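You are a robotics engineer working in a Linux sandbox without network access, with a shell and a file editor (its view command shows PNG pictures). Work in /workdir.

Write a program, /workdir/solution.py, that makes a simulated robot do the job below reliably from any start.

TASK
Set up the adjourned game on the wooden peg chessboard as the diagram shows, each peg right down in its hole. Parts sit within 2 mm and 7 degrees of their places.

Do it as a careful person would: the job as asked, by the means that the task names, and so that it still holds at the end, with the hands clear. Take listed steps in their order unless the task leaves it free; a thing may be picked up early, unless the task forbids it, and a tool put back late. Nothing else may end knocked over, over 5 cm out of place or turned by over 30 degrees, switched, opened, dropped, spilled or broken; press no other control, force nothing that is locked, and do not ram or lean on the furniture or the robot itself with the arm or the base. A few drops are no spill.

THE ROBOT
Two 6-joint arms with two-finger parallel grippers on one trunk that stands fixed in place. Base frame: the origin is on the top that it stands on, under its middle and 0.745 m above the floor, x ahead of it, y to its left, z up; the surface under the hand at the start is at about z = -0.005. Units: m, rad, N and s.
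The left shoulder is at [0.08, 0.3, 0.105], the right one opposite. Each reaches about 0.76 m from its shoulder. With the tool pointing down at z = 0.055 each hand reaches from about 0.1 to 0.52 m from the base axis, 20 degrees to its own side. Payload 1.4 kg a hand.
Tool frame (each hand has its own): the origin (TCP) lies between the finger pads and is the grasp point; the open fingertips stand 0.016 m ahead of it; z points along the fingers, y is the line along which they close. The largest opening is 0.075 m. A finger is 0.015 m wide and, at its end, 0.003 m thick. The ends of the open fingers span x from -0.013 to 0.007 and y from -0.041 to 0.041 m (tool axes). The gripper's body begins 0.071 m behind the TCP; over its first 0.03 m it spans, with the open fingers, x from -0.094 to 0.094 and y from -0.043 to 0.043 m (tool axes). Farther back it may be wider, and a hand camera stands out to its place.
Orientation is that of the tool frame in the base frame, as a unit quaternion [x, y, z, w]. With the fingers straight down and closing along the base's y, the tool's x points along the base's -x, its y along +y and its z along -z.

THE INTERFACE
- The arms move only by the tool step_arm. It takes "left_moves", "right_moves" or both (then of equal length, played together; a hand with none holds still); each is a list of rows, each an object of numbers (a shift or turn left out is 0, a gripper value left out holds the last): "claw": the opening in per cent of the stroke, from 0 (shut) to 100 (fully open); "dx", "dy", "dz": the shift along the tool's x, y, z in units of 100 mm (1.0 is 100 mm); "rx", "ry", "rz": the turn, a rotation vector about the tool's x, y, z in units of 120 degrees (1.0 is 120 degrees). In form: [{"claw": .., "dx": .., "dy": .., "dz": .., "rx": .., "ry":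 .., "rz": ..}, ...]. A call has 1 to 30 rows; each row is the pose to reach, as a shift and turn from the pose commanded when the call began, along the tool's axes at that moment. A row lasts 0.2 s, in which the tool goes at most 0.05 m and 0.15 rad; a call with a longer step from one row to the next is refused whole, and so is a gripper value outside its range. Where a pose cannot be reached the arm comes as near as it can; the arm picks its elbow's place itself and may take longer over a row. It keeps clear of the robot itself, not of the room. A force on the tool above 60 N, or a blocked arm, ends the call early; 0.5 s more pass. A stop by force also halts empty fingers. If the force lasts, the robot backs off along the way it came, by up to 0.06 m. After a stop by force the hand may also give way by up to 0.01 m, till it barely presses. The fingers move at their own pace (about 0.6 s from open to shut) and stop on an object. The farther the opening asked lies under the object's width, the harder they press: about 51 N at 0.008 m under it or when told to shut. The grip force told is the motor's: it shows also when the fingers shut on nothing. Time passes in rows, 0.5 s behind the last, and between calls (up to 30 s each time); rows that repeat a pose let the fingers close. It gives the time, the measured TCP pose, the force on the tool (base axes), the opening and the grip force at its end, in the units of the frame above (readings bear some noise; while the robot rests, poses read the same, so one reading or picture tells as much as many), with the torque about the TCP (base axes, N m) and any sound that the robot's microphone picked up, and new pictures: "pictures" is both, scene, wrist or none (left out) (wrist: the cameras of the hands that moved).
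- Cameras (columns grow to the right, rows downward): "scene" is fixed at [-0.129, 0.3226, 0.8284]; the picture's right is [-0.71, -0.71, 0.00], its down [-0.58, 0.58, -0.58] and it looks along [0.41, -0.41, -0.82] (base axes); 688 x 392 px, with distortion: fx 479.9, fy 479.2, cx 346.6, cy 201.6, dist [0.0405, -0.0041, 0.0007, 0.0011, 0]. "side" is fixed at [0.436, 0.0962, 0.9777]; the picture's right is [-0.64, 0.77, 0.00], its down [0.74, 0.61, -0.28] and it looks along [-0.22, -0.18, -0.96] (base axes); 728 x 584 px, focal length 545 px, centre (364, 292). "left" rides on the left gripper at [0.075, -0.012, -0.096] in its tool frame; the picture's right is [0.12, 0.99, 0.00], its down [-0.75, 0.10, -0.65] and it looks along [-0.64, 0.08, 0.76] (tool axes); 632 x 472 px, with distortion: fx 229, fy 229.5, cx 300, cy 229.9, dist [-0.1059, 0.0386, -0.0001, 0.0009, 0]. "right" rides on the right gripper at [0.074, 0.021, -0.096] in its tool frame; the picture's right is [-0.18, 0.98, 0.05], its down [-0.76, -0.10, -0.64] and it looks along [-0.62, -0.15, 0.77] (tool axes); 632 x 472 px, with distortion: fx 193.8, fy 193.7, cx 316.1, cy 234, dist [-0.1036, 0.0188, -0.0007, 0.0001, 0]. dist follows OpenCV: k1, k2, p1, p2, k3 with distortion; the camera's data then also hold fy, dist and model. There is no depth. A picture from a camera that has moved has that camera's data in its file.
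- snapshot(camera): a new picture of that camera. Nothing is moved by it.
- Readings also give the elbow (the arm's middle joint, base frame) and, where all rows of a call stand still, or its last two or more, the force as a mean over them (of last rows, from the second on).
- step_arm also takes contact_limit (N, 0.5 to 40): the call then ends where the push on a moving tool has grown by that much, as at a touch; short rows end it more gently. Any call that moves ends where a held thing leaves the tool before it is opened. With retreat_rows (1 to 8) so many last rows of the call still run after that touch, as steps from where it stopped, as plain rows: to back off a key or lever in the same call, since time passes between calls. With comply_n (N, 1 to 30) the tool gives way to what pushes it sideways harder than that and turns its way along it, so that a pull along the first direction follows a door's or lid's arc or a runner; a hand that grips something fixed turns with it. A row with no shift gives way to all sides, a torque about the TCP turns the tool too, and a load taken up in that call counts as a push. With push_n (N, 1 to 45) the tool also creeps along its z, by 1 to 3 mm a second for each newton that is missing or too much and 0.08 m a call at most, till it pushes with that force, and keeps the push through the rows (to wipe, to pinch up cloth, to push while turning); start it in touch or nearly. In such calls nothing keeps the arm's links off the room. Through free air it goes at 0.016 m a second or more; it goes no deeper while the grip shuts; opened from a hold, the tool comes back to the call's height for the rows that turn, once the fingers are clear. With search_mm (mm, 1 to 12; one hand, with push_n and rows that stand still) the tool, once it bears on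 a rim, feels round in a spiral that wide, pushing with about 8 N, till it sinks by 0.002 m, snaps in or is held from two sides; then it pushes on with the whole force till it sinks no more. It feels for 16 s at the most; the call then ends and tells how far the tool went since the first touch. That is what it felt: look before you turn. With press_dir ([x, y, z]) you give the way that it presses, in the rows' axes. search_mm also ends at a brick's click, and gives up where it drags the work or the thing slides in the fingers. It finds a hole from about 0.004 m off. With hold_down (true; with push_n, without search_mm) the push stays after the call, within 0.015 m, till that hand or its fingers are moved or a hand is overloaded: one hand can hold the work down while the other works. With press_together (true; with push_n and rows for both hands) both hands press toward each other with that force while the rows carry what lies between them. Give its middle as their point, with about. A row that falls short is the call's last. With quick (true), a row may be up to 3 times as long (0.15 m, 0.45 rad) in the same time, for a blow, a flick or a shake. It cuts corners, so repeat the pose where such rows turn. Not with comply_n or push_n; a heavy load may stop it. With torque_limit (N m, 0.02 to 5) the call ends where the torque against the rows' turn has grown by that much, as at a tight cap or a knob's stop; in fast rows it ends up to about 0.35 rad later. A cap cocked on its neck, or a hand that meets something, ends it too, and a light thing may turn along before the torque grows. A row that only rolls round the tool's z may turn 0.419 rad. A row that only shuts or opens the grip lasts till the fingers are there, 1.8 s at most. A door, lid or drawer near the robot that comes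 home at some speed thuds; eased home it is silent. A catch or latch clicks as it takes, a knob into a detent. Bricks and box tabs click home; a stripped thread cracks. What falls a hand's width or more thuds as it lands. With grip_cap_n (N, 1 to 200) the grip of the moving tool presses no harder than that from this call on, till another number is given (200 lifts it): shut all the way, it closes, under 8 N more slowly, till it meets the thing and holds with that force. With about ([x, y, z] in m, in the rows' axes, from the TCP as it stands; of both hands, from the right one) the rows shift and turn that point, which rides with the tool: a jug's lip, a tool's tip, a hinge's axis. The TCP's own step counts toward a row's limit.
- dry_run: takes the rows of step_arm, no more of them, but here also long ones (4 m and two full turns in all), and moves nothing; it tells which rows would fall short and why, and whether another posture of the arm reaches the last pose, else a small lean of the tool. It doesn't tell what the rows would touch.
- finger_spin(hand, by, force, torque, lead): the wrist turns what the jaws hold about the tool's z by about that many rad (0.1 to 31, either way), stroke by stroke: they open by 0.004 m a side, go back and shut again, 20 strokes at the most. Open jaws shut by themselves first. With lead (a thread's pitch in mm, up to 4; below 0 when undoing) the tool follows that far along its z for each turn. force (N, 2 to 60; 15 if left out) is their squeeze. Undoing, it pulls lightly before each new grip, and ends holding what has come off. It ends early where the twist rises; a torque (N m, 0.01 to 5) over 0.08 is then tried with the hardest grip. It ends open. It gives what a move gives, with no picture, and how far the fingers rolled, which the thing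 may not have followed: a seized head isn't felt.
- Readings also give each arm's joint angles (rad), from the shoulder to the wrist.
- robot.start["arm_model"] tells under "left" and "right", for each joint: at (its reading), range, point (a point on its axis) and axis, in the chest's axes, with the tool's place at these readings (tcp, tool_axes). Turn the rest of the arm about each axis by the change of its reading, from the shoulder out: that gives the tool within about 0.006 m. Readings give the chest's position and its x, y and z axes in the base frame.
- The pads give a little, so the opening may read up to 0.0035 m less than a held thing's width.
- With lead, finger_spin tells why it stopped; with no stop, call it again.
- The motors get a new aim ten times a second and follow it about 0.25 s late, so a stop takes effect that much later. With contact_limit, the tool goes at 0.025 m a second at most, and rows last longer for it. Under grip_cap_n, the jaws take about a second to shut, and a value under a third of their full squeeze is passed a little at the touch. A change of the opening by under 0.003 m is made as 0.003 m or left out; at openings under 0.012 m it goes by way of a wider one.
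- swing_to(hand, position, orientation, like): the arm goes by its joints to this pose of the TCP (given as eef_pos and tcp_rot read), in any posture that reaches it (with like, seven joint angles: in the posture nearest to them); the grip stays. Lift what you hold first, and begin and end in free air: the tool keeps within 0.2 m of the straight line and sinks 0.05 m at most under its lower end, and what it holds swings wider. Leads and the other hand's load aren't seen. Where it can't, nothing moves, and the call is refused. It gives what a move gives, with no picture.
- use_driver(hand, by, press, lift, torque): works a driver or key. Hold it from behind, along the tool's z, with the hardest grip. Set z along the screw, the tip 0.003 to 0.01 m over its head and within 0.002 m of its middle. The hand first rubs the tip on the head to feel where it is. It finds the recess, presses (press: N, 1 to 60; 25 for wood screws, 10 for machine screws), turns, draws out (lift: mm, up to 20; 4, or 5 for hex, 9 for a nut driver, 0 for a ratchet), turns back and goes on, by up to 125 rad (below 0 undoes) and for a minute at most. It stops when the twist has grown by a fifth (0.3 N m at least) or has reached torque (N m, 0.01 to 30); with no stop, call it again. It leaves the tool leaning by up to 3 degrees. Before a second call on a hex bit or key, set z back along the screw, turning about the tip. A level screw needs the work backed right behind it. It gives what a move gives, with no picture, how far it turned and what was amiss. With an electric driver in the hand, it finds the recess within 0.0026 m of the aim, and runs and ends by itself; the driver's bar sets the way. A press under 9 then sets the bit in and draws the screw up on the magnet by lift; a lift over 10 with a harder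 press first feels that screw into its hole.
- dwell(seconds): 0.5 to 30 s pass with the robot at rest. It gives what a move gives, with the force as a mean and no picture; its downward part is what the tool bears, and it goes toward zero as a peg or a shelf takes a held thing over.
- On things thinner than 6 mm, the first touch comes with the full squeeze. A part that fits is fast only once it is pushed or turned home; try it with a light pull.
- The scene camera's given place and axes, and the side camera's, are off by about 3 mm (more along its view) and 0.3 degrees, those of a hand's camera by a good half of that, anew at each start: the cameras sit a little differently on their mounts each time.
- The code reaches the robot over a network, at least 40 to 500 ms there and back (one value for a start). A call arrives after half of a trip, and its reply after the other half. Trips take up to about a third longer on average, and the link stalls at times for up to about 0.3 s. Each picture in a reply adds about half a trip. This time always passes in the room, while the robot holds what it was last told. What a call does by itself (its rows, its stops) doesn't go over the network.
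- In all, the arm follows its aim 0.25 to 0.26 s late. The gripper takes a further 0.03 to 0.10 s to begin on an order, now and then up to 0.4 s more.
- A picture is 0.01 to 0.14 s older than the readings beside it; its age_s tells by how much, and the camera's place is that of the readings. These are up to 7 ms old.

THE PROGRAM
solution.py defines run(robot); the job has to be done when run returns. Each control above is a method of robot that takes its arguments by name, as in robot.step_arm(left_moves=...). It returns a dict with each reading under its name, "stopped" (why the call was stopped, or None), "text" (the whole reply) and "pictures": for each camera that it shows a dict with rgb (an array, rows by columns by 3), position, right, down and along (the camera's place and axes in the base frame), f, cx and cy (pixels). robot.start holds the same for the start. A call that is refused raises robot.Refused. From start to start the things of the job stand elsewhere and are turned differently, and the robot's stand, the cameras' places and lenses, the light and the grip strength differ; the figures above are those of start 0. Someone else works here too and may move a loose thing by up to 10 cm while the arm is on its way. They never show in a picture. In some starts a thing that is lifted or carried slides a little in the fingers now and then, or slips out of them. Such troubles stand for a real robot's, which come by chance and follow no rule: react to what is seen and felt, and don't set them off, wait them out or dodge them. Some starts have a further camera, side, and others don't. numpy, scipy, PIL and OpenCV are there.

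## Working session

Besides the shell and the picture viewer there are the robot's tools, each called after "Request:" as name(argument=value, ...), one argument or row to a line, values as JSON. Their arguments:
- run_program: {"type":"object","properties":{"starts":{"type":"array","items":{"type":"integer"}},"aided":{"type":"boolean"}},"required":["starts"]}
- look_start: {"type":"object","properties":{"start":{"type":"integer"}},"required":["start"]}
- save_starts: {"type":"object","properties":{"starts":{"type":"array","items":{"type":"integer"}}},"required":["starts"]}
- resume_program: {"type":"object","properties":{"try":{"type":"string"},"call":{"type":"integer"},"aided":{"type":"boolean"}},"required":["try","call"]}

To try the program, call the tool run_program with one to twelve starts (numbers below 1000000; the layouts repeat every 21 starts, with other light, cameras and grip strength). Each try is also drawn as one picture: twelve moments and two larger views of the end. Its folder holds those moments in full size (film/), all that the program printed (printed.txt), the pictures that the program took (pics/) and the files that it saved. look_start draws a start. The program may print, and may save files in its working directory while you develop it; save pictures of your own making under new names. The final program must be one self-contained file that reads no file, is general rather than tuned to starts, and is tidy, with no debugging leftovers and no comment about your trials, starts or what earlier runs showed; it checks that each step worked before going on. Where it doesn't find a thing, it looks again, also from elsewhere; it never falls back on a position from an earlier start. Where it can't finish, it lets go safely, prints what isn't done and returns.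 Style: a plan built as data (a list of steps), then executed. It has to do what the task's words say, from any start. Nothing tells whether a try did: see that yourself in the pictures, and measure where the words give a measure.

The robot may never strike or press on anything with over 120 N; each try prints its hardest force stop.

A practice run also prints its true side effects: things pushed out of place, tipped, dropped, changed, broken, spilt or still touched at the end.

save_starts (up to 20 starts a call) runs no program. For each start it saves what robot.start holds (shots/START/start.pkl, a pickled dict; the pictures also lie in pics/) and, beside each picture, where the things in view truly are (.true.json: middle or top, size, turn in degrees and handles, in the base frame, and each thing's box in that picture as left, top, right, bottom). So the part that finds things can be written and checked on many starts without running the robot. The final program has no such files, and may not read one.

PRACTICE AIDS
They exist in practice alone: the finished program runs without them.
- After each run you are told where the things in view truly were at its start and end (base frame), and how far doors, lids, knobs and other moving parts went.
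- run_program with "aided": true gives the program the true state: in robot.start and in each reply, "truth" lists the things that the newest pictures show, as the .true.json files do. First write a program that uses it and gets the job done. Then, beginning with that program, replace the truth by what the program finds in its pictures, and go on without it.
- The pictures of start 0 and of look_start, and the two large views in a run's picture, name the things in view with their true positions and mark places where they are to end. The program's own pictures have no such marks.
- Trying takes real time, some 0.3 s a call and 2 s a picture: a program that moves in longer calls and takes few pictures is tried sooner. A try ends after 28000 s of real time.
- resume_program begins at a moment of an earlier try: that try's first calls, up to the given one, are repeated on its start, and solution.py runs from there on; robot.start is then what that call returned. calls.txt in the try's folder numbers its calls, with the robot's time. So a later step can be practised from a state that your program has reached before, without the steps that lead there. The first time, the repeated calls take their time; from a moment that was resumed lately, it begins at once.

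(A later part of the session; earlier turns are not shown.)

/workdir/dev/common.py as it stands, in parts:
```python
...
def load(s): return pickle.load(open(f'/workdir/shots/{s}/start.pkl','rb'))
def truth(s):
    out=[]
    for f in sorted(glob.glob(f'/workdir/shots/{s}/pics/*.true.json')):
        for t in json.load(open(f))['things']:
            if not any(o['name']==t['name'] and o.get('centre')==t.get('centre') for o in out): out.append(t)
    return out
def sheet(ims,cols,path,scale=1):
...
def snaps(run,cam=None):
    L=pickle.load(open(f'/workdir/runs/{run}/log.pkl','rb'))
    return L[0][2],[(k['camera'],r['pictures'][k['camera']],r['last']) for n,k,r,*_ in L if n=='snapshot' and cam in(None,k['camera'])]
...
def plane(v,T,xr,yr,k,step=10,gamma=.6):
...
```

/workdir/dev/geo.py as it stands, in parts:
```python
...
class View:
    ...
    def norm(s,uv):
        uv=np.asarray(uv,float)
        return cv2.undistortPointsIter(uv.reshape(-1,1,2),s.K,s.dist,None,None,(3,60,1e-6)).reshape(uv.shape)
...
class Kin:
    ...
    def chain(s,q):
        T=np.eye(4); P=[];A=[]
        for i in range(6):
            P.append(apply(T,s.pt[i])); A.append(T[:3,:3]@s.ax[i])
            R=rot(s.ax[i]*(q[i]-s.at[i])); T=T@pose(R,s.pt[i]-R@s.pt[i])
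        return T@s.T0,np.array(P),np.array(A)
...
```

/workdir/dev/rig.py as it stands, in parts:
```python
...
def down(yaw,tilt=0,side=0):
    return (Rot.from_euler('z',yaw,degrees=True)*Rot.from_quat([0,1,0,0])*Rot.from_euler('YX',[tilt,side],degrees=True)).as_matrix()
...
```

View /workdir/v/a.png

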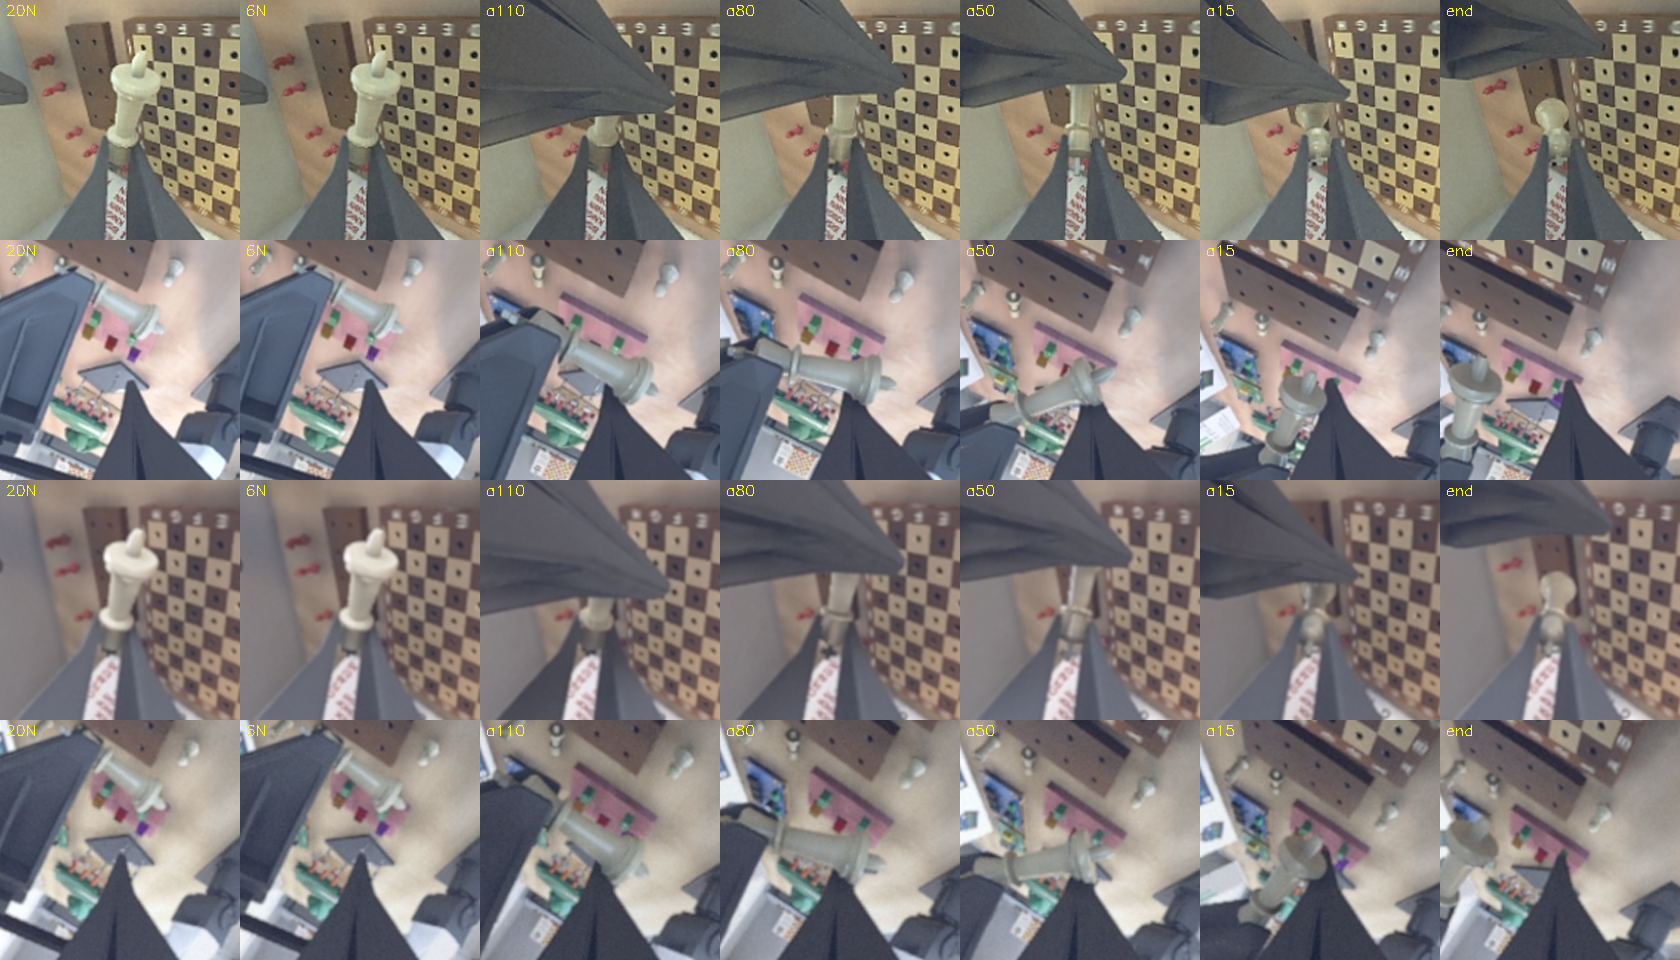

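```bash
cd /workdir
df -h /workdir | tail -1; ls runs/011_start32/pics | head -5; head -12 runs/011_start32/calls.txt | cut -c1-150; cd dev; python - <<'E'
from common import *; from geo import *
np.set_printoptions(precision=5,suppress=True)
for s in (0,6,11):
  st=load(s)
  for h in('left','right'):
    K=Kin(st,h); T,P,A=K.chain([0,0,np.pi/2,np.pi/2,np.pi/2,0]); print(s,h,P[:,0],P[:,2],P[[0,5],1],T[:3,3],st[h+'_eef_pos'],st[h+'_tcp_rot'])
E
```

```text
/dev/vda        252G  2.1G   80G   3% /
000_left.json
000_left.png
000_right.json
000_right.png
000_scene.json
1 0.9 s swing_to
2 1.9 s swing_to
3 4.9 s step_arm
4 5.2 s snapshot
5 9.0 s step_arm
6 9.3 s snapshot
7 15.6 s step_arm
8 15.9 s snapshot
9 19.5 s step_arm
10 19.8 s snapshot
11 22.6 s step_arm
12 22.9 s snapshot
0 left [0.06    0.08    0.07998 0.325   0.3645  0.32493] [0.0641  0.105   0.36906 0.42902 0.35508 0.31972] [0.3     0.30005] [0.28091 0.3     0.18872] [0.3975, 0.2956, 0.1155] [-0.003, 1.0, -0.004, -0.004]
0 right [0.06    0.08    0.07996 0.325   0.36449 0.32497] [0.0641  0.105   0.369   0.42905 0.35502 0.31971] [-0.3     -0.30002] [ 0.28099 -0.30002  0.18874] [0.3978, -0.2945, 0.1203] [0.002, 1.0, 0.005, -0.013]
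6 left [0.06    0.08    0.08005 0.32501 0.36454 0.32501] [0.0641  0.105   0.36903 0.42902 0.35499 0.31971] [0.3     0.29999] [0.28095 0.30002 0.18872] [0.3996, 0.2942, 0.1138] [0.0, 1.0, -0.008, -0.001]
6 right [0.06    0.08004 0.08003 0.32499 0.36445 0.32497] [0.0641  0.105   0.36902 0.4291  0.35507 0.3198 ] [-0.3     -0.29998] [ 0.28101 -0.30003  0.18877] [0.1897, -0.6303, 0.1169] [0.003, 1.0, -0.006, 0.0]
11 left [0.06    0.08    0.07995 0.32503 0.36445 0.32498] [0.0641  0.105   0.36899 0.42903 0.35501 0.31971] [0.3     0.29996] [0.28096 0.30004 0.18872] [0.3965, 0.2943, 0.1148] [-0.001, 1.0, -0.006, -0.008]
11 right [0.06    0.08    0.07997 0.32491 0.3645  0.32499] [0.0641  0.105   0.36905 0.42907 0.35504 0.31974] [-0.3     -0.29995] [ 0.281   -0.30002  0.18873] [0.3988, -0.2946, 0.1201] [-0.001, 1.0, 0.006, -0.01]
```

```bash
mkdir -p /workdir/src && cd /workdir && cat > src/10_geometry.py <<'E'
"""Sets up the position that the diagram shows on the peg chessboard.

Everything is measured with the two hand cameras. The world frame lies close to the base
frame, with z = 0 on the table; the board's checker pattern ties both arms to it.
Lengths are in metres and angles in radians unless a comment says otherwise.
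"""
import itertools
from dataclasses import dataclass, field, replace

import cv2
import numpy as np
from scipy import ndimage
from scipy.optimize import least_squares, linear_sum_assignment
from scipy.spatial import cKDTree
from scipy.spatial.transform import Rotation

MM = 1e-3
DEG = np.pi / 180
X, Y, Z = np.eye(3)
inv = np.linalg.inv


class Failed(Exception):
    """A step did not have the result it should have."""


# ---------------------------------------------------------------- geometry

def length(v):
    return np.sqrt(np.einsum("...i,...i", v, v))


def unit(v):
    return v / (length(v)[..., None] + 1e-12)


def vec(*parts):
    return np.stack(np.broadcast_arrays(*parts), -1).astype(float)


def pose(rotation=np.eye(3), position=np.zeros(3)):
    """Homogeneous transform; leading axes of the arguments give a stack of them."""
    shape = np.broadcast_shapes(np.shape(rotation)[:-2], np.shape(position)[:-1])
    result = np.zeros(shape + (4, 4))
    result[..., :3, :3], result[..., :3, 3], result[..., 3, 3] = rotation, position, 1
    return result


def shift(x=0.0, y=0.0, z=0.0):
    return pose(position=vec(x, y, z))


def turn(axis, angle):
    cross = np.cross(np.eye(3), axis)
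    angle = np.asarray(angle, float)[..., None, None]
    return pose(np.eye(3) + np.sin(angle) * cross + (1 - np.cos(angle)) * (cross @ cross))


def nudge(six):
    """Transform from a rotation vector followed by a shift."""
    return pose(cv2.Rodrigues(np.array(six[:3], float))[0], six[3:])


def rotation_vector(frame):
    return Rotation.from_matrix(frame[..., :3, :3]).as_rotvec()


def origin(frame):
    return frame[..., :3, 3]


def apply(frame, points):
    """Points of a frame in its parent; a stack of frames takes a list of points."""
    offset = origin(frame) if frame.ndim == 2 else origin(frame)[..., None, :]
    return np.asarray(points) @ np.swapaxes(frame[..., :3, :3], -1, -2) + offset


def heading(v):
    return np.arctan2(v[..., 1], v[..., 0])


def grid(xs, ys, z=0.0):
    """Points of a plane, as rows (y) by columns (x) by 3."""
    return vec(np.asarray(xs)[None, :], np.asarray(ys)[:, None], z)


def combinations(*choices):
    """One flat array per list of choices, covering every combination."""
    return [a.ravel() for a in np.meshgrid(*choices, indexing="ij")]


# ---------------------------------------------------------------- arm kinematics

HANDS = ("left", "right")
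ARM_BASE = {"left": np.array([0.06, 0.3, 0.0]), "right": np.array([0.06, -0.3, 0.0])}
SHOULDER = (0.02, 0.105)            # outward and upward from the arm's base
UPPER_ARM = 0.264
FOREARM = np.hypot(0.245, 0.06)
FOREARM_BEND = np.arctan2(0.06, 0.245)
WRIST_LINK = 0.074
WRIST_CENTRE = np.array([-0.044, 0.0, -0.1663])     # in the tool frame
DOWN = np.diag([-1.0, 1.0, -1.0, 1.0])
# Joints: swivel, shoulder, elbow, wrist pitch, wrist side tilt, roll.
JOINT_MIN = np.array([-2.2, -1.5, 0.45, -1.53, -1.45, -2.04])
JOINT_MAX = np.array([2.2, 2.0, 3.0, 1.53, 1.45, 2.04])
DEAD_BAND = np.array([8, 17, 13, 12, 11, 12]) * 1e-3    # how far friction lets a joint trail


def forward(q):
    """Tool pose, and the places of shoulder, elbow and both wrist joints, from the arm's base."""
    swivel, shoulder, elbow, pitch, side, roll = np.moveaxis(np.asarray(q, float), -1, 0)
    pitch = shoulder + elbow + pitch
    out, up = SHOULDER
    joints = []
    for link, angle in ((0.0, shoulder), (UPPER_ARM, shoulder),
                        (FOREARM, shoulder + elbow - FOREARM_BEND), (WRIST_LINK, pitch)):
        out, up = out + link * np.sin(angle), up + link * np.cos(angle)
        joints.append(vec(out * np.cos(swivel), out * np.sin(swivel), up))
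    tool = turn(Z, swivel) @ turn(Y, pitch - np.pi) @ turn(X, side) @ turn(Z, roll) @ DOWN
    tool[..., :3, 3] = joints[-1] - tool[..., :3, :3] @ WRIST_CENTRE
    return tool, np.stack(joints, -2)


def inverse(tool):
    """Joint angles for a tool pose given from the arm's base; see joint_margin for validity."""
    wrist = origin(tool) + tool[..., :3, :3] @ WRIST_CENTRE
    swivel = heading(wrist)
    m = turn(Z, -swivel) @ tool @ DOWN
    pitch = np.arctan2(m[..., 0, 2], m[..., 2, 2])
    side = -np.arcsin(np.clip(m[..., 1, 2], -1, 1))
    roll = np.arctan2(m[..., 1, 0], m[..., 1, 1])
    out = length(wrist[..., :2]) + WRIST_LINK * np.sin(pitch) - SHOULDER[0]
    up = wrist[..., 2] + WRIST_LINK * np.cos(pitch) - SHOULDER[1]
    cosine = (out ** 2 + up ** 2 - UPPER_ARM ** 2 - FOREARM ** 2) / (2 * UPPER_ARM * FOREARM)
    bend = np.arccos(np.clip(cosine, -1, 1))
    shoulder = np.arctan2(out, up) - np.arctan2(FOREARM * np.sin(bend),
                                                UPPER_ARM + FOREARM * np.cos(bend))
    elbow = bend + FOREARM_BEND
    return vec(swivel, shoulder, elbow, pitch + np.pi - shoulder - elbow, side, roll)


def joint_margin(q):
    """Angle left to the nearest joint limit; below zero the pose is out of reach."""
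    return np.minimum(q - JOINT_MIN, JOINT_MAX - q).min(-1)
E
cat > solution.py <<'E'
exec(open('/workdir/src/10_geometry.py').read())
import pickle
np.set_printoptions(precision=1,suppress=True,linewidth=200)
def run(robot):
    h='left'; B=pose(position=ARM_BASE[h]); S={}; log=[]
    def read(r): return inverse(inv(B)@pose(Rotation.from_quat(r[h+'_tcp_rot']).as_matrix(),r[h+'_eef_pos']))
    def swing(q):
        T=B@forward(q)[0]; robot.swing_to(hand=h,position=origin(T).tolist(),orientation=Rotation.from_matrix(T[:3,:3]).as_quat().tolist()); S['aim']=q
    def play(qs):
        D=inv(forward(S['aim'])[0])@forward(np.array(qs))[0]; v=np.c_[origin(D)*10,rotation_vector(D)/(120*DEG)]
        r=robot.step_arm(left_moves=[dict(zip(('dx','dy','dz','rx','ry','rz'),x)) for x in v.tolist()]); S['aim']=qs[-1]
        if r['stopped']: print(r['stopped'])
        log.append((qs,read(r))); return read(r)
    res={}
    for yaw,tilt,p in [(-40,0,(.27,.1,.11)),(-50,-20,(.38,-.03,.11)),(30,-10,(.33,.05,.11)),(-100,-10,(.25,0,.11)),(-60,0,(.15,.15,.11))]:
        T=inv(B)@shift(*p)@turn(Z,yaw*DEG)@DOWN@turn(Y,tilt*DEG); g=inverse(T); swing(inverse(shift(z=.02)@T))
        err=lambda q:origin(forward(q)[0]-T)*1000
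        up=inverse(shift(z=.015)@T)-g; sg=np.where(abs(up)>.002,np.sign(up),1)
        for name in('dith','uni','unifast'):
            c=g.copy() if name=='dith' else g-sg*DEAD_BAND*.7; E=[]
            for k in range(4):
                if name=='dith': q=play([c]+[c+(-1)**i*2*(1-i/12)*DEAD_BAND*[1,1,-1,1,1,1] for i in range(13)])
                else:
                    b=c+up*.6+sg*(2.2*DEAD_BAND+.004); n=5 if name=='uni' else 1
                    q=play([b,b]+[b+(c-b)*(i+1)/n for i in range(n)])
                E.append(err(q))
                if k<3: c=c+(g-q)*(.6 if name=='dith' else 1)
            d=inverse(shift(z=-.005)@T)-g
            if name=='dith': q=play([c+d*min(1,i/8)+(-1)**i*1.2*min(1,(12-i)/6)*DEAD_BAND*[1,1,-1,1,1,1] for i in range(13)])
            else: q=play([c+d])
            res.setdefault(name,[]).append(np.r_[length(np.array(E)[:,:2]),np.array(E)[:,2],err(q)-E[-1]])
    for n in res: print(n); print(np.array(res[n]))
    pickle.dump(log,open('log.pkl','wb'))
E
```

```text
(no output)
```

Request:
run_program(
  starts=[32,5003],
  aided=true,
)

```text
start 32: the program ran to its end; ended at 178 s after 80 calls; force stops 0; side effects: none; picture: runs/012_start32/film.png
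truly, at the start (base frame, m): wooden peg chessboard middle [0.342, -0.045, 0.005], turned -90.0 degrees; cream peg king middle [0.131, 0.123, 0.002], turned -40.0 degrees; cream peg queen middle [0.373, 0.217, 0.003], turned -8.0 degrees; cream peg rook middle [0.425, 0.214, 0.016], turned 60.0 degrees; cream peg bishop middle [0.113, 0.025, 0.02], turned -131.0 degrees; cream peg knight middle [0.481, 0.131, 0.018], turned 116.0 degrees; cream peg pawn middle [0.222, 0.126, 0.014], turned 151.0 degrees; cream peg pawn middle [0.126, -0.049, 0.014], turned -69.0 degrees; cream peg pawn middle [0.158, -0.002, 0.014], turned -70.0 degrees; red peg king middle [0.437, -0.207, 0.002], turned -132.0 degrees; red peg queen middle [0.117, -0.193, 0.003], turned -168.0 degrees; red peg rook middle [0.148, -0.094, 0.016], turned -53.0 degrees; red peg bishop middle [0.329, -0.346, 0.02], turned -20.0 degrees; red peg knight middle [0.285, -0.359, 0.018], turned -28.0 degrees; red peg pawn middle [0.179, -0.053, 0.014], turned -161.0 degrees; red peg pawn middle [0.413, -0.331, 0.014], turned 66.0 degrees
truly, at the end (base frame, m): wooden peg chessboard middle [0.342, -0.045, 0.005], turned -90.0 degrees; cream peg king middle [0.131, 0.123, 0.002], turned -40.0 degrees; cream peg queen middle [0.373, 0.217, 0.003], turned -8.0 degrees; cream peg rook middle [0.425, 0.214, 0.016], turned 60.0 degrees; cream peg bishop middle [0.113, 0.025, 0.02], turned -131.0 degrees; cream peg knight middle [0.481, 0.131, 0.018], turned 116.0 degrees; cream peg pawn middle [0.222, 0.126, 0.014], turned 151.0 degrees; cream peg pawn middle [0.126, -0.049, 0.014], turned -69.0 degrees; cream peg pawn middle [0.158, -0.002, 0.014], turned -70.0 degrees; red peg king middle [0.437, -0.207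, 0.002], turned -132.0 degrees; red peg queen middle [0.117, -0.193, 0.003], turned -168.0 degrees; red peg rook middle [0.148, -0.094, 0.016], turned -53.0 degrees; red peg bishop middle [0.329, -0.346, 0.02], turned -20.0 degrees; red peg knight middle [0.285, -0.359, 0.018], turned -28.0 degrees; red peg pawn middle [0.179, -0.053, 0.014], turned -161.0 degrees; red peg pawn middle [0.413, -0.331, 0.014], turned 66.0 degrees
dith
[[ 0.7  1.6  0.4  1.  -0.3 -0.5 -1.3  2.  -0.6 -0.5 -6.4]
 [ 1.3  1.2  1.   0.5 -0.9 -1.7 -0.8  0.3  0.  -1.3 -6.1]
 [ 0.5  1.6  1.2  1.5 -1.2 -0.9  0.5 -1.1 -1.1 -1.7 -4.1]
 [ 1.   0.5  0.6  0.3 -2.4  0.3 -1.3  2.1 -0.   0.1 -4.2]
 [ 2.5  1.2  0.3  0.5 -2.1  0.3  0.4 -0.3 -0.  -0.1 -2.6]]
uni
[[ 0.4  1.4  0.5  1.5 -0.9  0.9 -0.6 -0.7  0.  -1.3 -4. ]
 [ 2.   0.2  0.5  0.7 -3.4 -0.7 -0.8  0.6 -0.6 -0.4 -3.9]
 [ 0.6  1.1  0.5  1.  -0.5 -1.4  0.8 -0.1  0.3  0.2 -5.1]
 [ 1.   0.4  1.3  0.9 -0.9  0.5 -0.8  0.9 -0.   0.  -5.4]
 [ 1.4  0.3  1.9  0.2  0.9  0.6 -0.7  0.4 -0.2 -1.  -4.4]]
unifast
[[ 1.   0.8  0.2  0.8 -1.7 -0.8  1.2  0.7 -0.2  0.5 -4.1]
 [ 1.4  1.3  0.4  0.3 -3.3  0.  -1.   3.2 -0.3  0.3 -7.3]
 [ 1.2  1.2  1.4  1.7 -3.   1.   0.6 -2.6 -0.5 -1.2 -3.7]
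 [ 1.4  0.3  0.3  1.7 -1.3  0.7 -1.1 -1.4 -0.6  0.2 -4.4]
 [ 2.   0.6  3.1  0.3  1.7  0.4 -1.8 -0.4  0.  -0.4 -4.9]]

start 5003: the program ran to its end; ended at 180 s after 80 calls; force stops 0; side effects: none; picture: runs/012_start5003/film.png
truly, at the start (base frame, m): wooden peg chessboard middle [0.345, 0.01, 0.005], turned -90.0 degrees; cream peg king middle [0.303, 0.272, 0.002], turned -77.0 degrees; cream peg queen middle [0.498, 0.288, 0.002], turned -104.0 degrees; cream peg rook middle [0.373, 0.286, 0.016], turned 102.0 degrees; cream peg bishop middle [0.153, 0.21, 0.02], turned 79.0 degrees; cream peg knight middle [0.454, 0.206, 0.018], turned -127.0 degrees; cream peg pawn middle [0.28, 0.192, 0.018], turned 138.0 degrees; cream peg pawn middle [0.14, 0.054, 0.013], turned 72.0 degrees; cream peg pawn middle [0.168, 0.16, 0.013], turned 8.0 degrees; red peg king middle [0.508, -0.246, 0.002], turned 136.0 degrees; red peg queen middle [0.141, -0.018, 0.002], turned 59.0 degrees; red peg rook middle [0.472, -0.15, 0.016], turned -30.0 degrees; red peg bishop middle [0.118, -0.082, 0.02], turned -106.0 degrees; red peg knight middle [0.353, -0.265, 0.018], turned -15.0 degrees; red peg pawn middle [0.226, -0.278, 0.013], turned -162.0 degrees; red peg pawn middle [0.428, -0.138, 0.013], turned -30.0 degrees
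truly, at the end (base frame, m): wooden peg chessboard middle [0.345, 0.01, 0.005], turned -90.0 degrees; cream peg king middle [0.303, 0.272, 0.002], turned -77.0 degrees; cream peg queen middle [0.498, 0.288, 0.002], turned -104.0 degrees; cream peg rook middle [0.373, 0.286, 0.016], turned 102.0 degrees; cream peg bishop middle [0.153, 0.21, 0.02], turned 79.0 degrees; cream peg knight middle [0.454, 0.206, 0.018], turned -127.0 degrees; cream peg pawn middle [0.28, 0.192, 0.018], turned 138.0 degrees; cream peg pawn middle [0.14, 0.054, 0.013], turned 72.0 degrees; cream peg pawn middle [0.168, 0.16, 0.013], turned 8.0 degrees; red peg king middle [0.508, -0.246, 0.002], turned 136.0 degrees; red peg queen middle [0.141, -0.018, 0.002], turned 59.0 degrees; red peg rook middle [0.472, -0.15, 0.016], turned -30.0 degrees; red peg bishop middle [0.118, -0.082, 0.02], turned -106.0 degrees; red peg knight middle [0.353, -0.265, 0.018], turned -15.0 degrees; red peg pawn middle [0.226, -0.278, 0.013], turned -162.0 degrees; red peg pawn middle [0.428, -0.138, 0.013], turned -30.0 degrees
dith
[[ 0.4  0.7  1.8  0.8 -0.1 -0.7 -0.5  0.4  1.   0.1 -4.1]
 [ 0.7  0.5  0.7  1.5 -4.5 -0.7  0.7  0.  -2.3 -1.7 -4. ]
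 [ 0.6  1.6  1.1  1.1 -2.5  0.8  0.8  1.1  0.1 -0.7 -4.7]
 [ 0.7  1.2  0.7  1.1  0.4 -1.4  0.7 -2.6 -0.7 -0.8 -3.2]
 [ 1.   0.3  0.4  1.1 -0.9 -0.  -0.9  0.8  0.8 -0.5 -4.7]]
uni
[[ 2.2  1.1  1.   0.8 -1.3  0.8  0.9 -1.5  0.1  0.2 -5.1]
 [ 1.5  1.3  1.5  2.7 -4.6  1.  -0.3  0.8  0.7  0.4 -3.7]
 [ 1.4  1.3  0.1  0.5 -2.7  0.4 -0.3 -0.8 -0.1 -0.8 -4.8]
 [ 0.7  1.9  1.1  1.  -1.5  0.1 -0.1 -0.6 -0.2  0.2 -4.8]
 [ 0.4  0.3  1.2  0.4  1.  -0.1 -0.6  0.1 -0.7  0.6 -5.1]]
unifast
[[ 2.   0.7  1.5  0.9 -1.3  1.1 -0.3 -0.6  0.2 -0.  -4. ]
 [ 1.6  1.6  1.3  1.  -3.5 -3.6 -0.9  1.3  0.6 -1.7 -1.4]
 [ 1.9  1.4  0.8  0.7 -4.7  1.3 -0.8  1.1 -1.6 -0.3 -2.3]
 [ 0.7  0.4  0.8  0.7 -2.1 -0.3  0.8 -0.8 -0.1  0.5 -3.2]
 [ 1.3  0.6  1.9  1.4  0.8 -1.4 -1.   1.4  0.   0.7 -3.2]]
```

```bash
cd /workdir; cat runs/012*/printed.txt
```

```text
dith
[[ 0.7  1.6  0.4  1.  -0.3 -0.5 -1.3  2.  -0.6 -0.5 -6.4]
 [ 1.3  1.2  1.   0.5 -0.9 -1.7 -0.8  0.3  0.  -1.3 -6.1]
 [ 0.5  1.6  1.2  1.5 -1.2 -0.9  0.5 -1.1 -1.1 -1.7 -4.1]
 [ 1.   0.5  0.6  0.3 -2.4  0.3 -1.3  2.1 -0.   0.1 -4.2]
 [ 2.5  1.2  0.3  0.5 -2.1  0.3  0.4 -0.3 -0.  -0.1 -2.6]]
uni
[[ 0.4  1.4  0.5  1.5 -0.9  0.9 -0.6 -0.7  0.  -1.3 -4. ]
 [ 2.   0.2  0.5  0.7 -3.4 -0.7 -0.8  0.6 -0.6 -0.4 -3.9]
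 [ 0.6  1.1  0.5  1.  -0.5 -1.4  0.8 -0.1  0.3  0.2 -5.1]
 [ 1.   0.4  1.3  0.9 -0.9  0.5 -0.8  0.9 -0.   0.  -5.4]
 [ 1.4  0.3  1.9  0.2  0.9  0.6 -0.7  0.4 -0.2 -1.  -4.4]]
unifast
[[ 1.   0.8  0.2  0.8 -1.7 -0.8  1.2  0.7 -0.2  0.5 -4.1]
 [ 1.4  1.3  0.4  0.3 -3.3  0.  -1.   3.2 -0.3  0.3 -7.3]
 [ 1.2  1.2  1.4  1.7 -3.   1.   0.6 -2.6 -0.5 -1.2 -3.7]
 [ 1.4  0.3  0.3  1.7 -1.3  0.7 -1.1 -1.4 -0.6  0.2 -4.4]
 [ 2.   0.6  3.1  0.3  1.7  0.4 -1.8 -0.4  0.  -0.4 -4.9]]
dith
[[ 0.4  0.7  1.8  0.8 -0.1 -0.7 -0.5  0.4  1.   0.1 -4.1]
 [ 0.7  0.5  0.7  1.5 -4.5 -0.7  0.7  0.  -2.3 -1.7 -4. ]
 [ 0.6  1.6  1.1  1.1 -2.5  0.8  0.8  1.1  0.1 -0.7 -4.7]
 [ 0.7  1.2  0.7  1.1  0.4 -1.4  0.7 -2.6 -0.7 -0.8 -3.2]
 [ 1.   0.3  0.4  1.1 -0.9 -0.  -0.9  0.8  0.8 -0.5 -4.7]]
uni
[[ 2.2  1.1  1.   0.8 -1.3  0.8  0.9 -1.5  0.1  0.2 -5.1]
 [ 1.5  1.3  1.5  2.7 -4.6  1.  -0.3  0.8  0.7  0.4 -3.7]
 [ 1.4  1.3  0.1  0.5 -2.7  0.4 -0.3 -0.8 -0.1 -0.8 -4.8]
 [ 0.7  1.9  1.1  1.  -1.5  0.1 -0.1 -0.6 -0.2  0.2 -4.8]
 [ 0.4  0.3  1.2  0.4  1.  -0.1 -0.6  0.1 -0.7  0.6 -5.1]]
unifast
[[ 2.   0.7  1.5  0.9 -1.3  1.1 -0.3 -0.6  0.2 -0.  -4. ]
 [ 1.6  1.6  1.3  1.  -3.5 -3.6 -0.9  1.3  0.6 -1.7 -1.4]
 [ 1.9  1.4  0.8  0.7 -4.7  1.3 -0.8  1.1 -1.6 -0.3 -2.3]
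 [ 0.7  0.4  0.8  0.7 -2.1 -0.3  0.8 -0.8 -0.1  0.5 -3.2]
 [ 1.3  0.6  1.9  1.4  0.8 -1.4 -1.   1.4  0.   0.7 -3.2]]
```

```bash
cd /workdir; python - <<'E'
import pickle,numpy as np
np.set_printoptions(precision=1,suppress=True,linewidth=200)
for run in('012_start32','012_start5003'):
    L=pickle.load(open(f'runs/{run}/log.pkl','rb')); R=np.array([(q-qs[-1])*1000 for qs,q in L]).reshape(5,3,5,6)
    for m,n in enumerate(('dith','uni','fast')): print(n,'std',np.sqrt(R[:,m,:4].var(1,ddof=1).mean(0)),'mean',R[:,m,:4].mean((0,1)),'abs',np.abs(R[:,m,:4]).mean((0,1)))
    print(R[1,1]); print(R[3,1])
E
```

```text
dith std [1.7 3.3 4.5 2.8 1.7 1.7] mean [ 0.4  1.   4.  -0.1  0.1  0.1] abs [1.2 2.6 5.1 2.4 1.4 1.5]
uni std [2.7 3.3 5.1 3.6 2.2 3.1] mean [ 4.1 13.9 -8.  12.4 10.   7.6] abs [ 4.5 13.9  8.8 12.4 10.   7.6]
fast std [2.4 5.  7.6 4.5 2.2 2.5] mean [  4.6  17.6 -10.6  11.7   7.6   8.2] abs [ 4.6 17.6 11.2 11.7  7.6  8.2]
[[  2.8  13.7  -0.1   8.3  11.6   9.3]
 [  3.   13.9   2.1   6.9  12.1   9.8]
 [  4.7  13.6   5.8   4.   10.3   9.2]
 [  4.8  23.3 -12.9  17.6   9.4   9.9]
 [  3.3  17.3  -6.8  12.9   9.3  10.6]]
[[  4.6  18.5 -14.1  17.7  11.5   6.9]
 [  7.1  17.  -14.2  17.1   6.9   1.6]
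 [  4.1  17.1 -11.1  17.9  10.4   8.2]
 [  5.   12.7  -8.8  11.8   9.1   7.5]
 [  5.   12.7  -7.2  10.3   9.1   7.5]]
dith std [2.5 2.2 4.6 3.3 1.3 2.8] mean [ 0.9  3.4  0.   1.3 -0.3 -0.9] abs [1.9 3.5 3.5 2.7 1.  2.1]
uni std [2.4 3.4 5.1 4.2 3.2 2.7] mean [ 4.1 16.2 -9.  13.7 10.3  8.6] abs [ 4.3 16.2  9.4 13.7 10.3  8.6]
fast std [2.2 4.4 4.6 3.7 2.  2.8] mean [ 6.2 18.7 -7.8 11.   8.7  6.2] abs [ 6.2 18.7  8.8 11.   8.7  6.4]
[[  6.3  23.6 -12.2  17.5   6.    7.6]
 [  2.6  20.2 -10.3  16.1   8.7   8.8]
 [  5.8  20.9 -10.4  16.7   8.2   6.5]
 [  0.5  19.1 -10.   13.6   8.2  11.8]
 [  1.9  18.6 -14.1  16.6   8.1   8.5]]
[[  5.   19.  -12.6  15.    7.6   6.7]
 [  7.2  22.  -16.7  19.5  14.6   7.9]
 [  5.9  18.6 -11.8  13.4  11.    8.1]
 [  3.4  13.6  -2.8   7.5  13.1   9. ]
 [  3.1  12.4  -2.    7.9  13.    7.7]]
```

```bash
cd /workdir; python - <<'E'
s=open('solution.py').read()
a=s.index("    res={}")
s=s[:a]+'''    T=inv(B)@shift(.38,-.03,.11)@turn(Z,-50*DEG)@DOWN@turn(Y,-20*DEG); g=inverse(T); swing(g)
    err=lambda q:origin(forward(q)[0]-T)*1000
    up=inverse(shift(z=.015)@T)-g; sg=np.where(abs(up)>.002,np.sign(up),1)
    for k in range(16):
        c=inverse(shift(x=max(0,k-5)*.0003,z=max(0,k-5)*.0003)@T)
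        b=c+up*.6+sg*(2.2*DEAD_BAND+.004); n=5
        q=play([b,b]+[b+(c-b)*(i+1)/n for i in range(n)]); print(k,err(q)-err(c),(q-c)*1000)
    for k in range(24):
        c=inverse(shift(x=.003,z=.003-.0004*(k+1))@T); q=play([c]); print(k,err(q)-err(c),(q-c)*1000)
'''
open('solution.py','w').write(s)
E
```

```text
(no output)
```

Request:
run_program(
  starts=[32],
  aided=true,
)

```text
start 32: the program ran to its end; ended at 61 s after 41 calls; force stops 0; side effects: none; picture: runs/013_start32/film.png
truly, at the start (base frame, m): wooden peg chessboard middle [0.342, -0.045, 0.005], turned -90.0 degrees; cream peg king middle [0.131, 0.123, 0.002], turned -40.0 degrees; cream peg queen middle [0.373, 0.217, 0.003], turned -8.0 degrees; cream peg rook middle [0.425, 0.214, 0.016], turned 60.0 degrees; cream peg bishop middle [0.113, 0.025, 0.02], turned -131.0 degrees; cream peg knight middle [0.481, 0.131, 0.018], turned 116.0 degrees; cream peg pawn middle [0.222, 0.126, 0.014], turned 151.0 degrees; cream peg pawn middle [0.126, -0.049, 0.014], turned -69.0 degrees; cream peg pawn middle [0.158, -0.002, 0.014], turned -70.0 degrees; red peg king middle [0.437, -0.207, 0.002], turned -132.0 degrees; red peg queen middle [0.117, -0.193, 0.003], turned -168.0 degrees; red peg rook middle [0.148, -0.094, 0.016], turned -53.0 degrees; red peg bishop middle [0.329, -0.346, 0.02], turned -20.0 degrees; red peg knight middle [0.285, -0.359, 0.018], turned -28.0 degrees; red peg pawn middle [0.179, -0.053, 0.014], turned -161.0 degrees; red peg pawn middle [0.413, -0.331, 0.014], turned 66.0 degrees
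truly, at the end (base frame, m): wooden peg chessboard middle [0.342, -0.045, 0.005], turned -90.0 degrees; cream peg king middle [0.131, 0.123, 0.002], turned -40.0 degrees; cream peg queen middle [0.373, 0.217, 0.003], turned -8.0 degrees; cream peg rook middle [0.425, 0.214, 0.016], turned 60.0 degrees; cream peg bishop middle [0.113, 0.025, 0.02], turned -131.0 degrees; cream peg knight middle [0.481, 0.131, 0.018], turned 116.0 degrees; cream peg pawn middle [0.222, 0.126, 0.014], turned 151.0 degrees; cream peg pawn middle [0.126, -0.049, 0.014], turned -69.0 degrees; cream peg pawn middle [0.158, -0.002, 0.014], turned -70.0 degrees; red peg king middle [0.437, -0.207, 0.002], turned -132.0 degrees; red peg queen middle [0.117, -0.193, 0.003], turned -168.0 degrees; red peg rook middle [0.148, -0.094, 0.016], turned -53.0 degrees; red peg bishop middle [0.329, -0.346, 0.02], turned -20.0 degrees; red peg knight middle [0.285, -0.359, 0.018], turned -28.0 degrees; red peg pawn middle [0.179, -0.053, 0.014], turned -161.0 degrees; red peg pawn middle [0.413, -0.331, 0.014], turned 66.0 degrees
0 [ 0.   2.8 -6.6] [ 2.  15.  -1.2  9.4  8.2  7.8]
1 [ 1.   3.  -5.3] [ 3.1 16.7 -8.9 14.  11.  10. ]
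2 [ 1.8  4.  -5.9] [ 6.9 17.2 -7.5 13.4  7.   5.1]
3 [ 2.1  4.4 -5.8] [ 6.4 16.4 -6.6 12.8 12.2  9.2]
4 [ 2.   3.2 -6.4] [ 5.7 18.1 -6.6  9.6  8.3  7.8]
5 [ 2.   4.  -7.6] [ 6.5 18.  -2.   7.9  8.9  5.1]
6 [ 1.2  2.5 -6. ] [  3.3  26.  -21.8  23.5   8.3   6.5]
7 [ 0.5  2.6 -6.5] [ 1.7 15.8 -2.6  8.6 11.5 11.4]
8 [ 1.8  3.6 -6.6] [ 6.2 18.3 -6.5 11.3  7.2  5.7]
9 [ 0.5  3.6 -7.5] [ 3.3 19.5 -5.5 14.2 10.4  8.1]
10 [ 0.1  3.7 -5.4] [ 1.7  9.7  2.8  8.2 13.8  9.1]
11 [ 2.3  2.9 -4.9] [  4.7  19.6 -15.1  15.3  11.3   8.4]
12 [ 2.1  2.3 -5.9] [  4.4  21.9 -15.   14.1   8.8   9. ]
13 [ 2.   2.1 -5.2] [  3.7  20.4 -15.1  13.8   9.8   9.6]
14 [ 2.1  3.2 -6.4] [  6.9  20.1 -10.2  12.5   5.9   9.7]
15 [ 1.3  3.1 -6.7] [ 4.5 15.9 -2.1  7.4  9.3 11.6]
0 [ 1.3  3.1 -6.6] [ 4.5 16.  -2.7  7.8  9.3 11.6]
1 [ 1.3  3.1 -6.2] [ 4.5 16.3 -4.7  9.6  9.3 11.6]
2 [ 1.8  2.6 -6. ] [  3.8  20.9 -13.   14.   11.3  11.9]
3 [ 1.8  2.6 -5.6] [  3.8  21.1 -15.   15.8  11.3  11.9]
4 [ 1.8  2.6 -5.2] [  3.8  21.4 -17.   17.5  11.3  11.9]
5 [ 1.8  2.6 -4.8] [  3.8  21.6 -19.   19.2  11.3  11.9]
6 [ 0.7  2.2 -6.3] [ 2.1 17.6 -6.4 10.1  9.8 12.1]
7 [ 0.9  1.9 -5.9] [ 1.  18.  -8.5 10.5 12.9 14.5]
8 [ 0.9  1.9 -5.5] [  1.   18.2 -10.5  12.2  12.9  14.5]
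9 [ 0.9  1.9 -5.1] [  1.   18.5 -12.4  13.9  12.9  14.5]
10 [ 1.   2.  -4.7] [  1.3  18.7 -14.4  15.7  12.8  14.2]
11 [ 1.   1.5 -4.2] [  0.8  17.5 -14.1  14.   11.1  10.5]
12 [ 1.1  1.5 -3.9] [  1.   17.9 -15.9  15.3  11.3  12. ]
13 [ 1.2  1.5 -3.8] [  1.1  18.4 -17.2  16.2  11.   10.2]
14 [ 1.2  1.5 -3.4] [  1.1  18.7 -19.1  17.9  11.   10.2]
15 [ 1.2  1.5 -3. ] [  1.4  21.1 -25.   23.2  10.2  10. ]
16 [ 1.3  1.6 -3.7] [  1.7  20.8 -21.6  20.1  10.1   9.7]
17 [ 1.3  1.6 -3.3] [  1.7  21.  -23.5  21.8  10.1   9.7]
18 [ 1.3  1.6 -2.9] [  1.7  21.2 -25.4  23.6  10.1   9.7]
19 [ 1.3  1.6 -2.5] [  1.7  21.3 -27.3  25.3  10.1   9.7]
20 [ 1.4  1.6 -3.6] [  1.9  21.1 -22.6  20.8  10.1   9.6]
21 [ 1.5  1.5 -3.6] [  1.9  21.8 -23.7  21.2  10.1   9.6]
22 [ 1.7  1.5 -3.6] [  2.2  22.5 -24.9  21.6  10.    9.3]
23 [ 1.8  1.4 -3.2] [  2.6  20.3 -22.5  18.9   8.7   9.1]
```

```bash
cd /workdir
cd dev; cat > a.py <<'E'
from common import *; from geo import *
import time
np.set_printoptions(precision=3,suppress=True)
P=np.array([(i,j,0) for j in range(-3,4) for i in range(-3,4)],float)
ims=[]
for run in('007_start1','007_start5003'):
    st,S=snaps(run); A=[];b=[]
    for k,(c,p,l) in enumerate(S):
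        v=View(p); g=cv2.cvtColor(v.rgb,cv2.COLOR_RGB2GRAY); t=time.time()
        for rep in range(2):
            ok,cs=cv2.findChessboardCornersSB(g,(7,7),flags=cv2.CALIB_CB_EXHAUSTIVE)
            if not ok: break
            _,r,tv=cv2.solvePnP(P,cs,v.K,v.dist); T=v.T@pose(rot(r.ravel()),tv.ravel()); n=T[:3,2]*np.sign(T[2,2])
            e=np.abs(cv2.projectPoints(P,r,tv,v.K,v.dist)[0]-cs).mean()
            if n[2]<.95: print(run,k,c,n,round(e,2),round(time.time()-t,2)); A.append(np.c_[np.eye(3),-(v.T[:3,:3]@tv)]); b.append(v.T[:3,3]); ims.append(v.rgb)
            else: print('b',end=' ')
            g=g.copy(); cv2.fillConvexPoly(g,cv2.convexHull(cs).astype(int),128)
    if len(A)>1: print(np.linalg.lstsq(np.vstack(A),np.hstack(b))[0])
if ims: sheet(ims[:6],3,'/workdir/v/a.png')
E
python a.py
```

```text
b b b b b b b b b 
```

```bash
cd /workdir/dev; cat > a.py <<'E'
from common import *; from geo import *
ims=[]
for run in('007_start1','007_start5003','011_start53'):
    st,S=snaps(run)
    for h in('left','right'):
        c=[(-View(p).T[0,2],k) for k,(c,p,l) in enumerate(S) if c==h and abs(View(p).T[1,3])<.2]
        if c: ims.append(S[min(c)[1]][1]['rgb'])
sheet(ims[:6],3,'/workdir/v/a.png')
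E
python a.py
```

```text
(no output)
```

View /workdir/v/a.png

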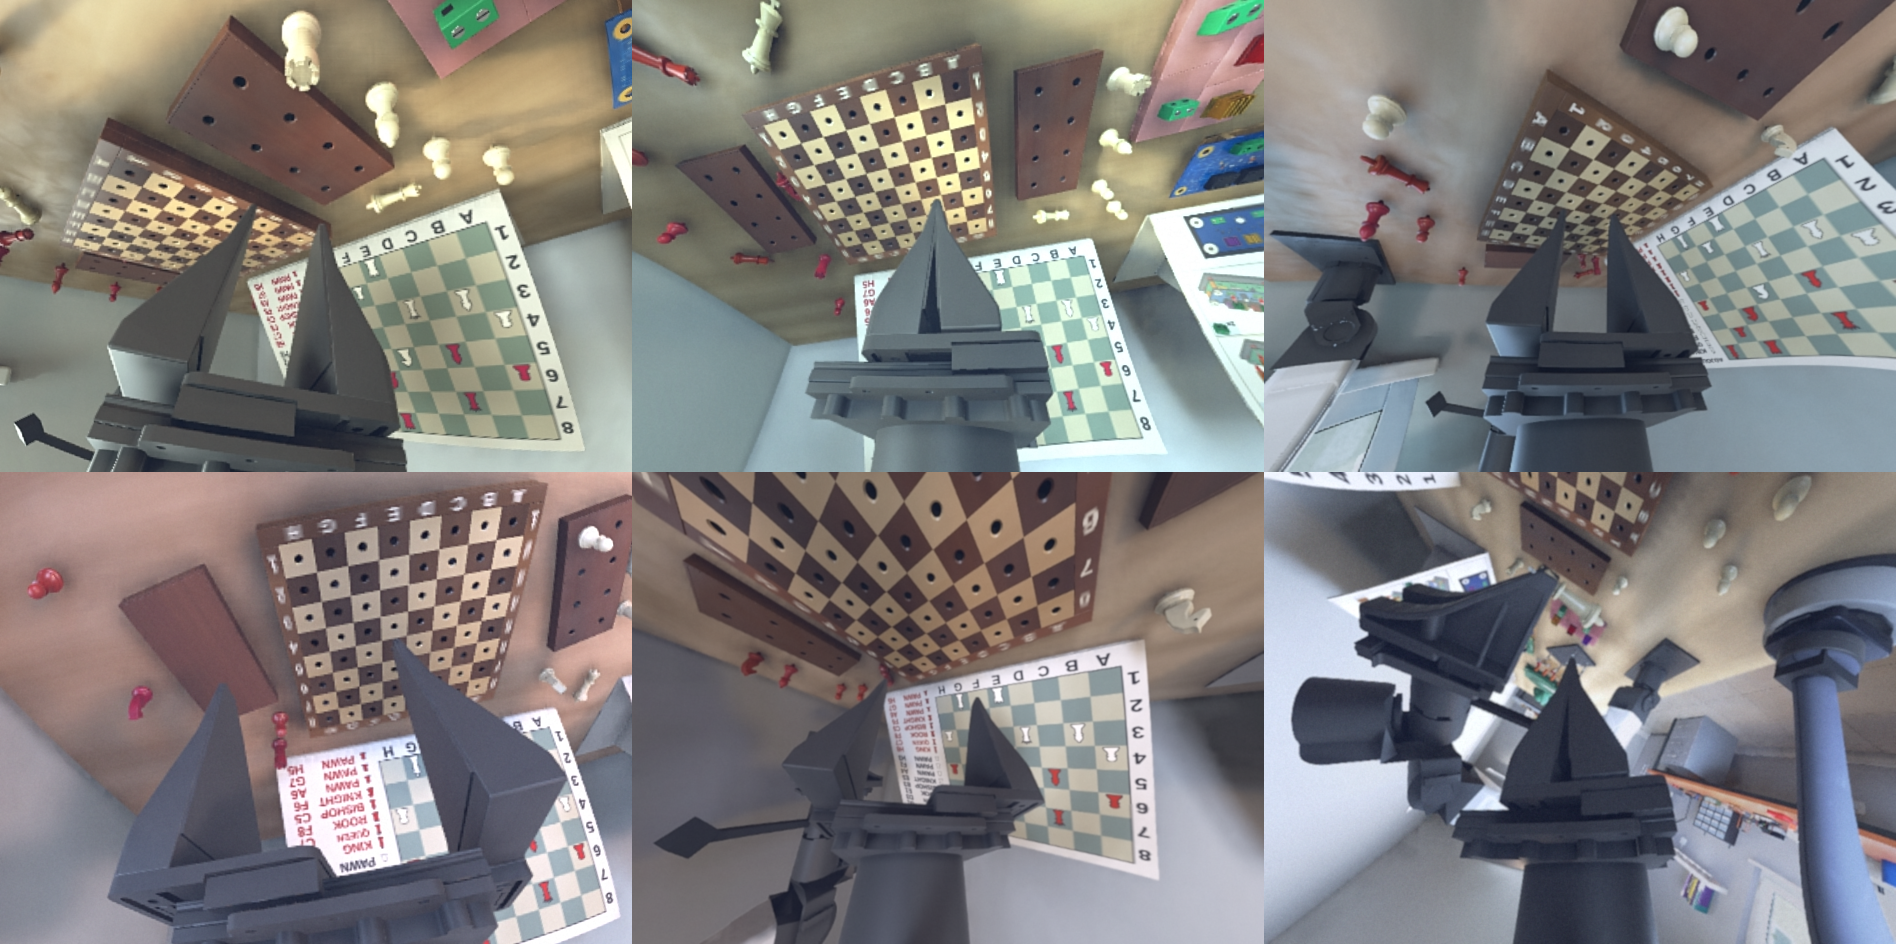

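```bash
cd /workdir/dev; cat > a.py <<'E'
from common import *; from geo import *
import os
np.set_printoptions(precision=4,suppress=True)
P=np.array([(i,j,0) for j in range(-3,4) for i in range(-3,4)],float); ims=[]
for s in sorted(os.listdir('/workdir/shots'),key=int):
    st=load(s); A=[];b=[];N=[];V=[]
    for c,p in st['pictures'].items():
        if c in('left','right'): continue
        v=View(p); g=cv2.resize(v.rgb[...,0],None,fx=2,fy=2,interpolation=cv2.INTER_CUBIC)
        for rep in range(2):
            ok,cs=cv2.findChessboardCornersSB(g,(7,7),flags=cv2.CALIB_CB_EXHAUSTIVE)
            if not ok: break
            _,r,tv=cv2.solvePnP(P,(cs-.5)/2,v.K,v.dist); T=v.T@pose(rot(r.ravel()),tv.ravel()); n=T[:3,2]*np.sign(T[2,2])
            if n[2]<.95: N.append(n); A.append(np.c_[np.eye(3),-(v.T[:3,:3]@tv)]); b.append(v.T[:3,3]); V.append(v); break
            g=g.copy(); cv2.fillConvexPoly(g,cv2.convexHull(cs).astype(int),128)
    if N:
        n=np.mean(N,0); x=np.linalg.lstsq(np.vstack(A),np.hstack(b))[0] if len(A)>1 else None
        print(s,len(N),'tilt %.1f yaw %.1f'%(np.degrees(np.arccos(n[2])),np.degrees(np.arctan2(-n[1],-n[0]))),x,truth(s)[0]['centre'])
        if x is not None and len(ims)<2:
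            ex=np.cross([0,0,1],n); ex/=np.linalg.norm(ex); ims.append(plane(V[-1],pose(np.c_[ex,np.cross(n,ex),n],x[:3]),(-200,330),(-200,200),1.6,50,1))
sheet(ims,2,'/workdir/v/a.png')
E
python a.py
```

```text
0 1 tilt 59.9 yaw 3.5 None [0.334, -0.044, 0.006]
6 1 tilt 60.0 yaw 3.9 None [0.382, -0.333, 0.006]
18 2 tilt 60.2 yaw -6.2 [ 0.6005 -0.0142  0.138   0.0324] [0.336, -0.082, 0.003]
42 1 tilt 60.5 yaw 3.2 None [0.334, -0.044, 0.006]
```

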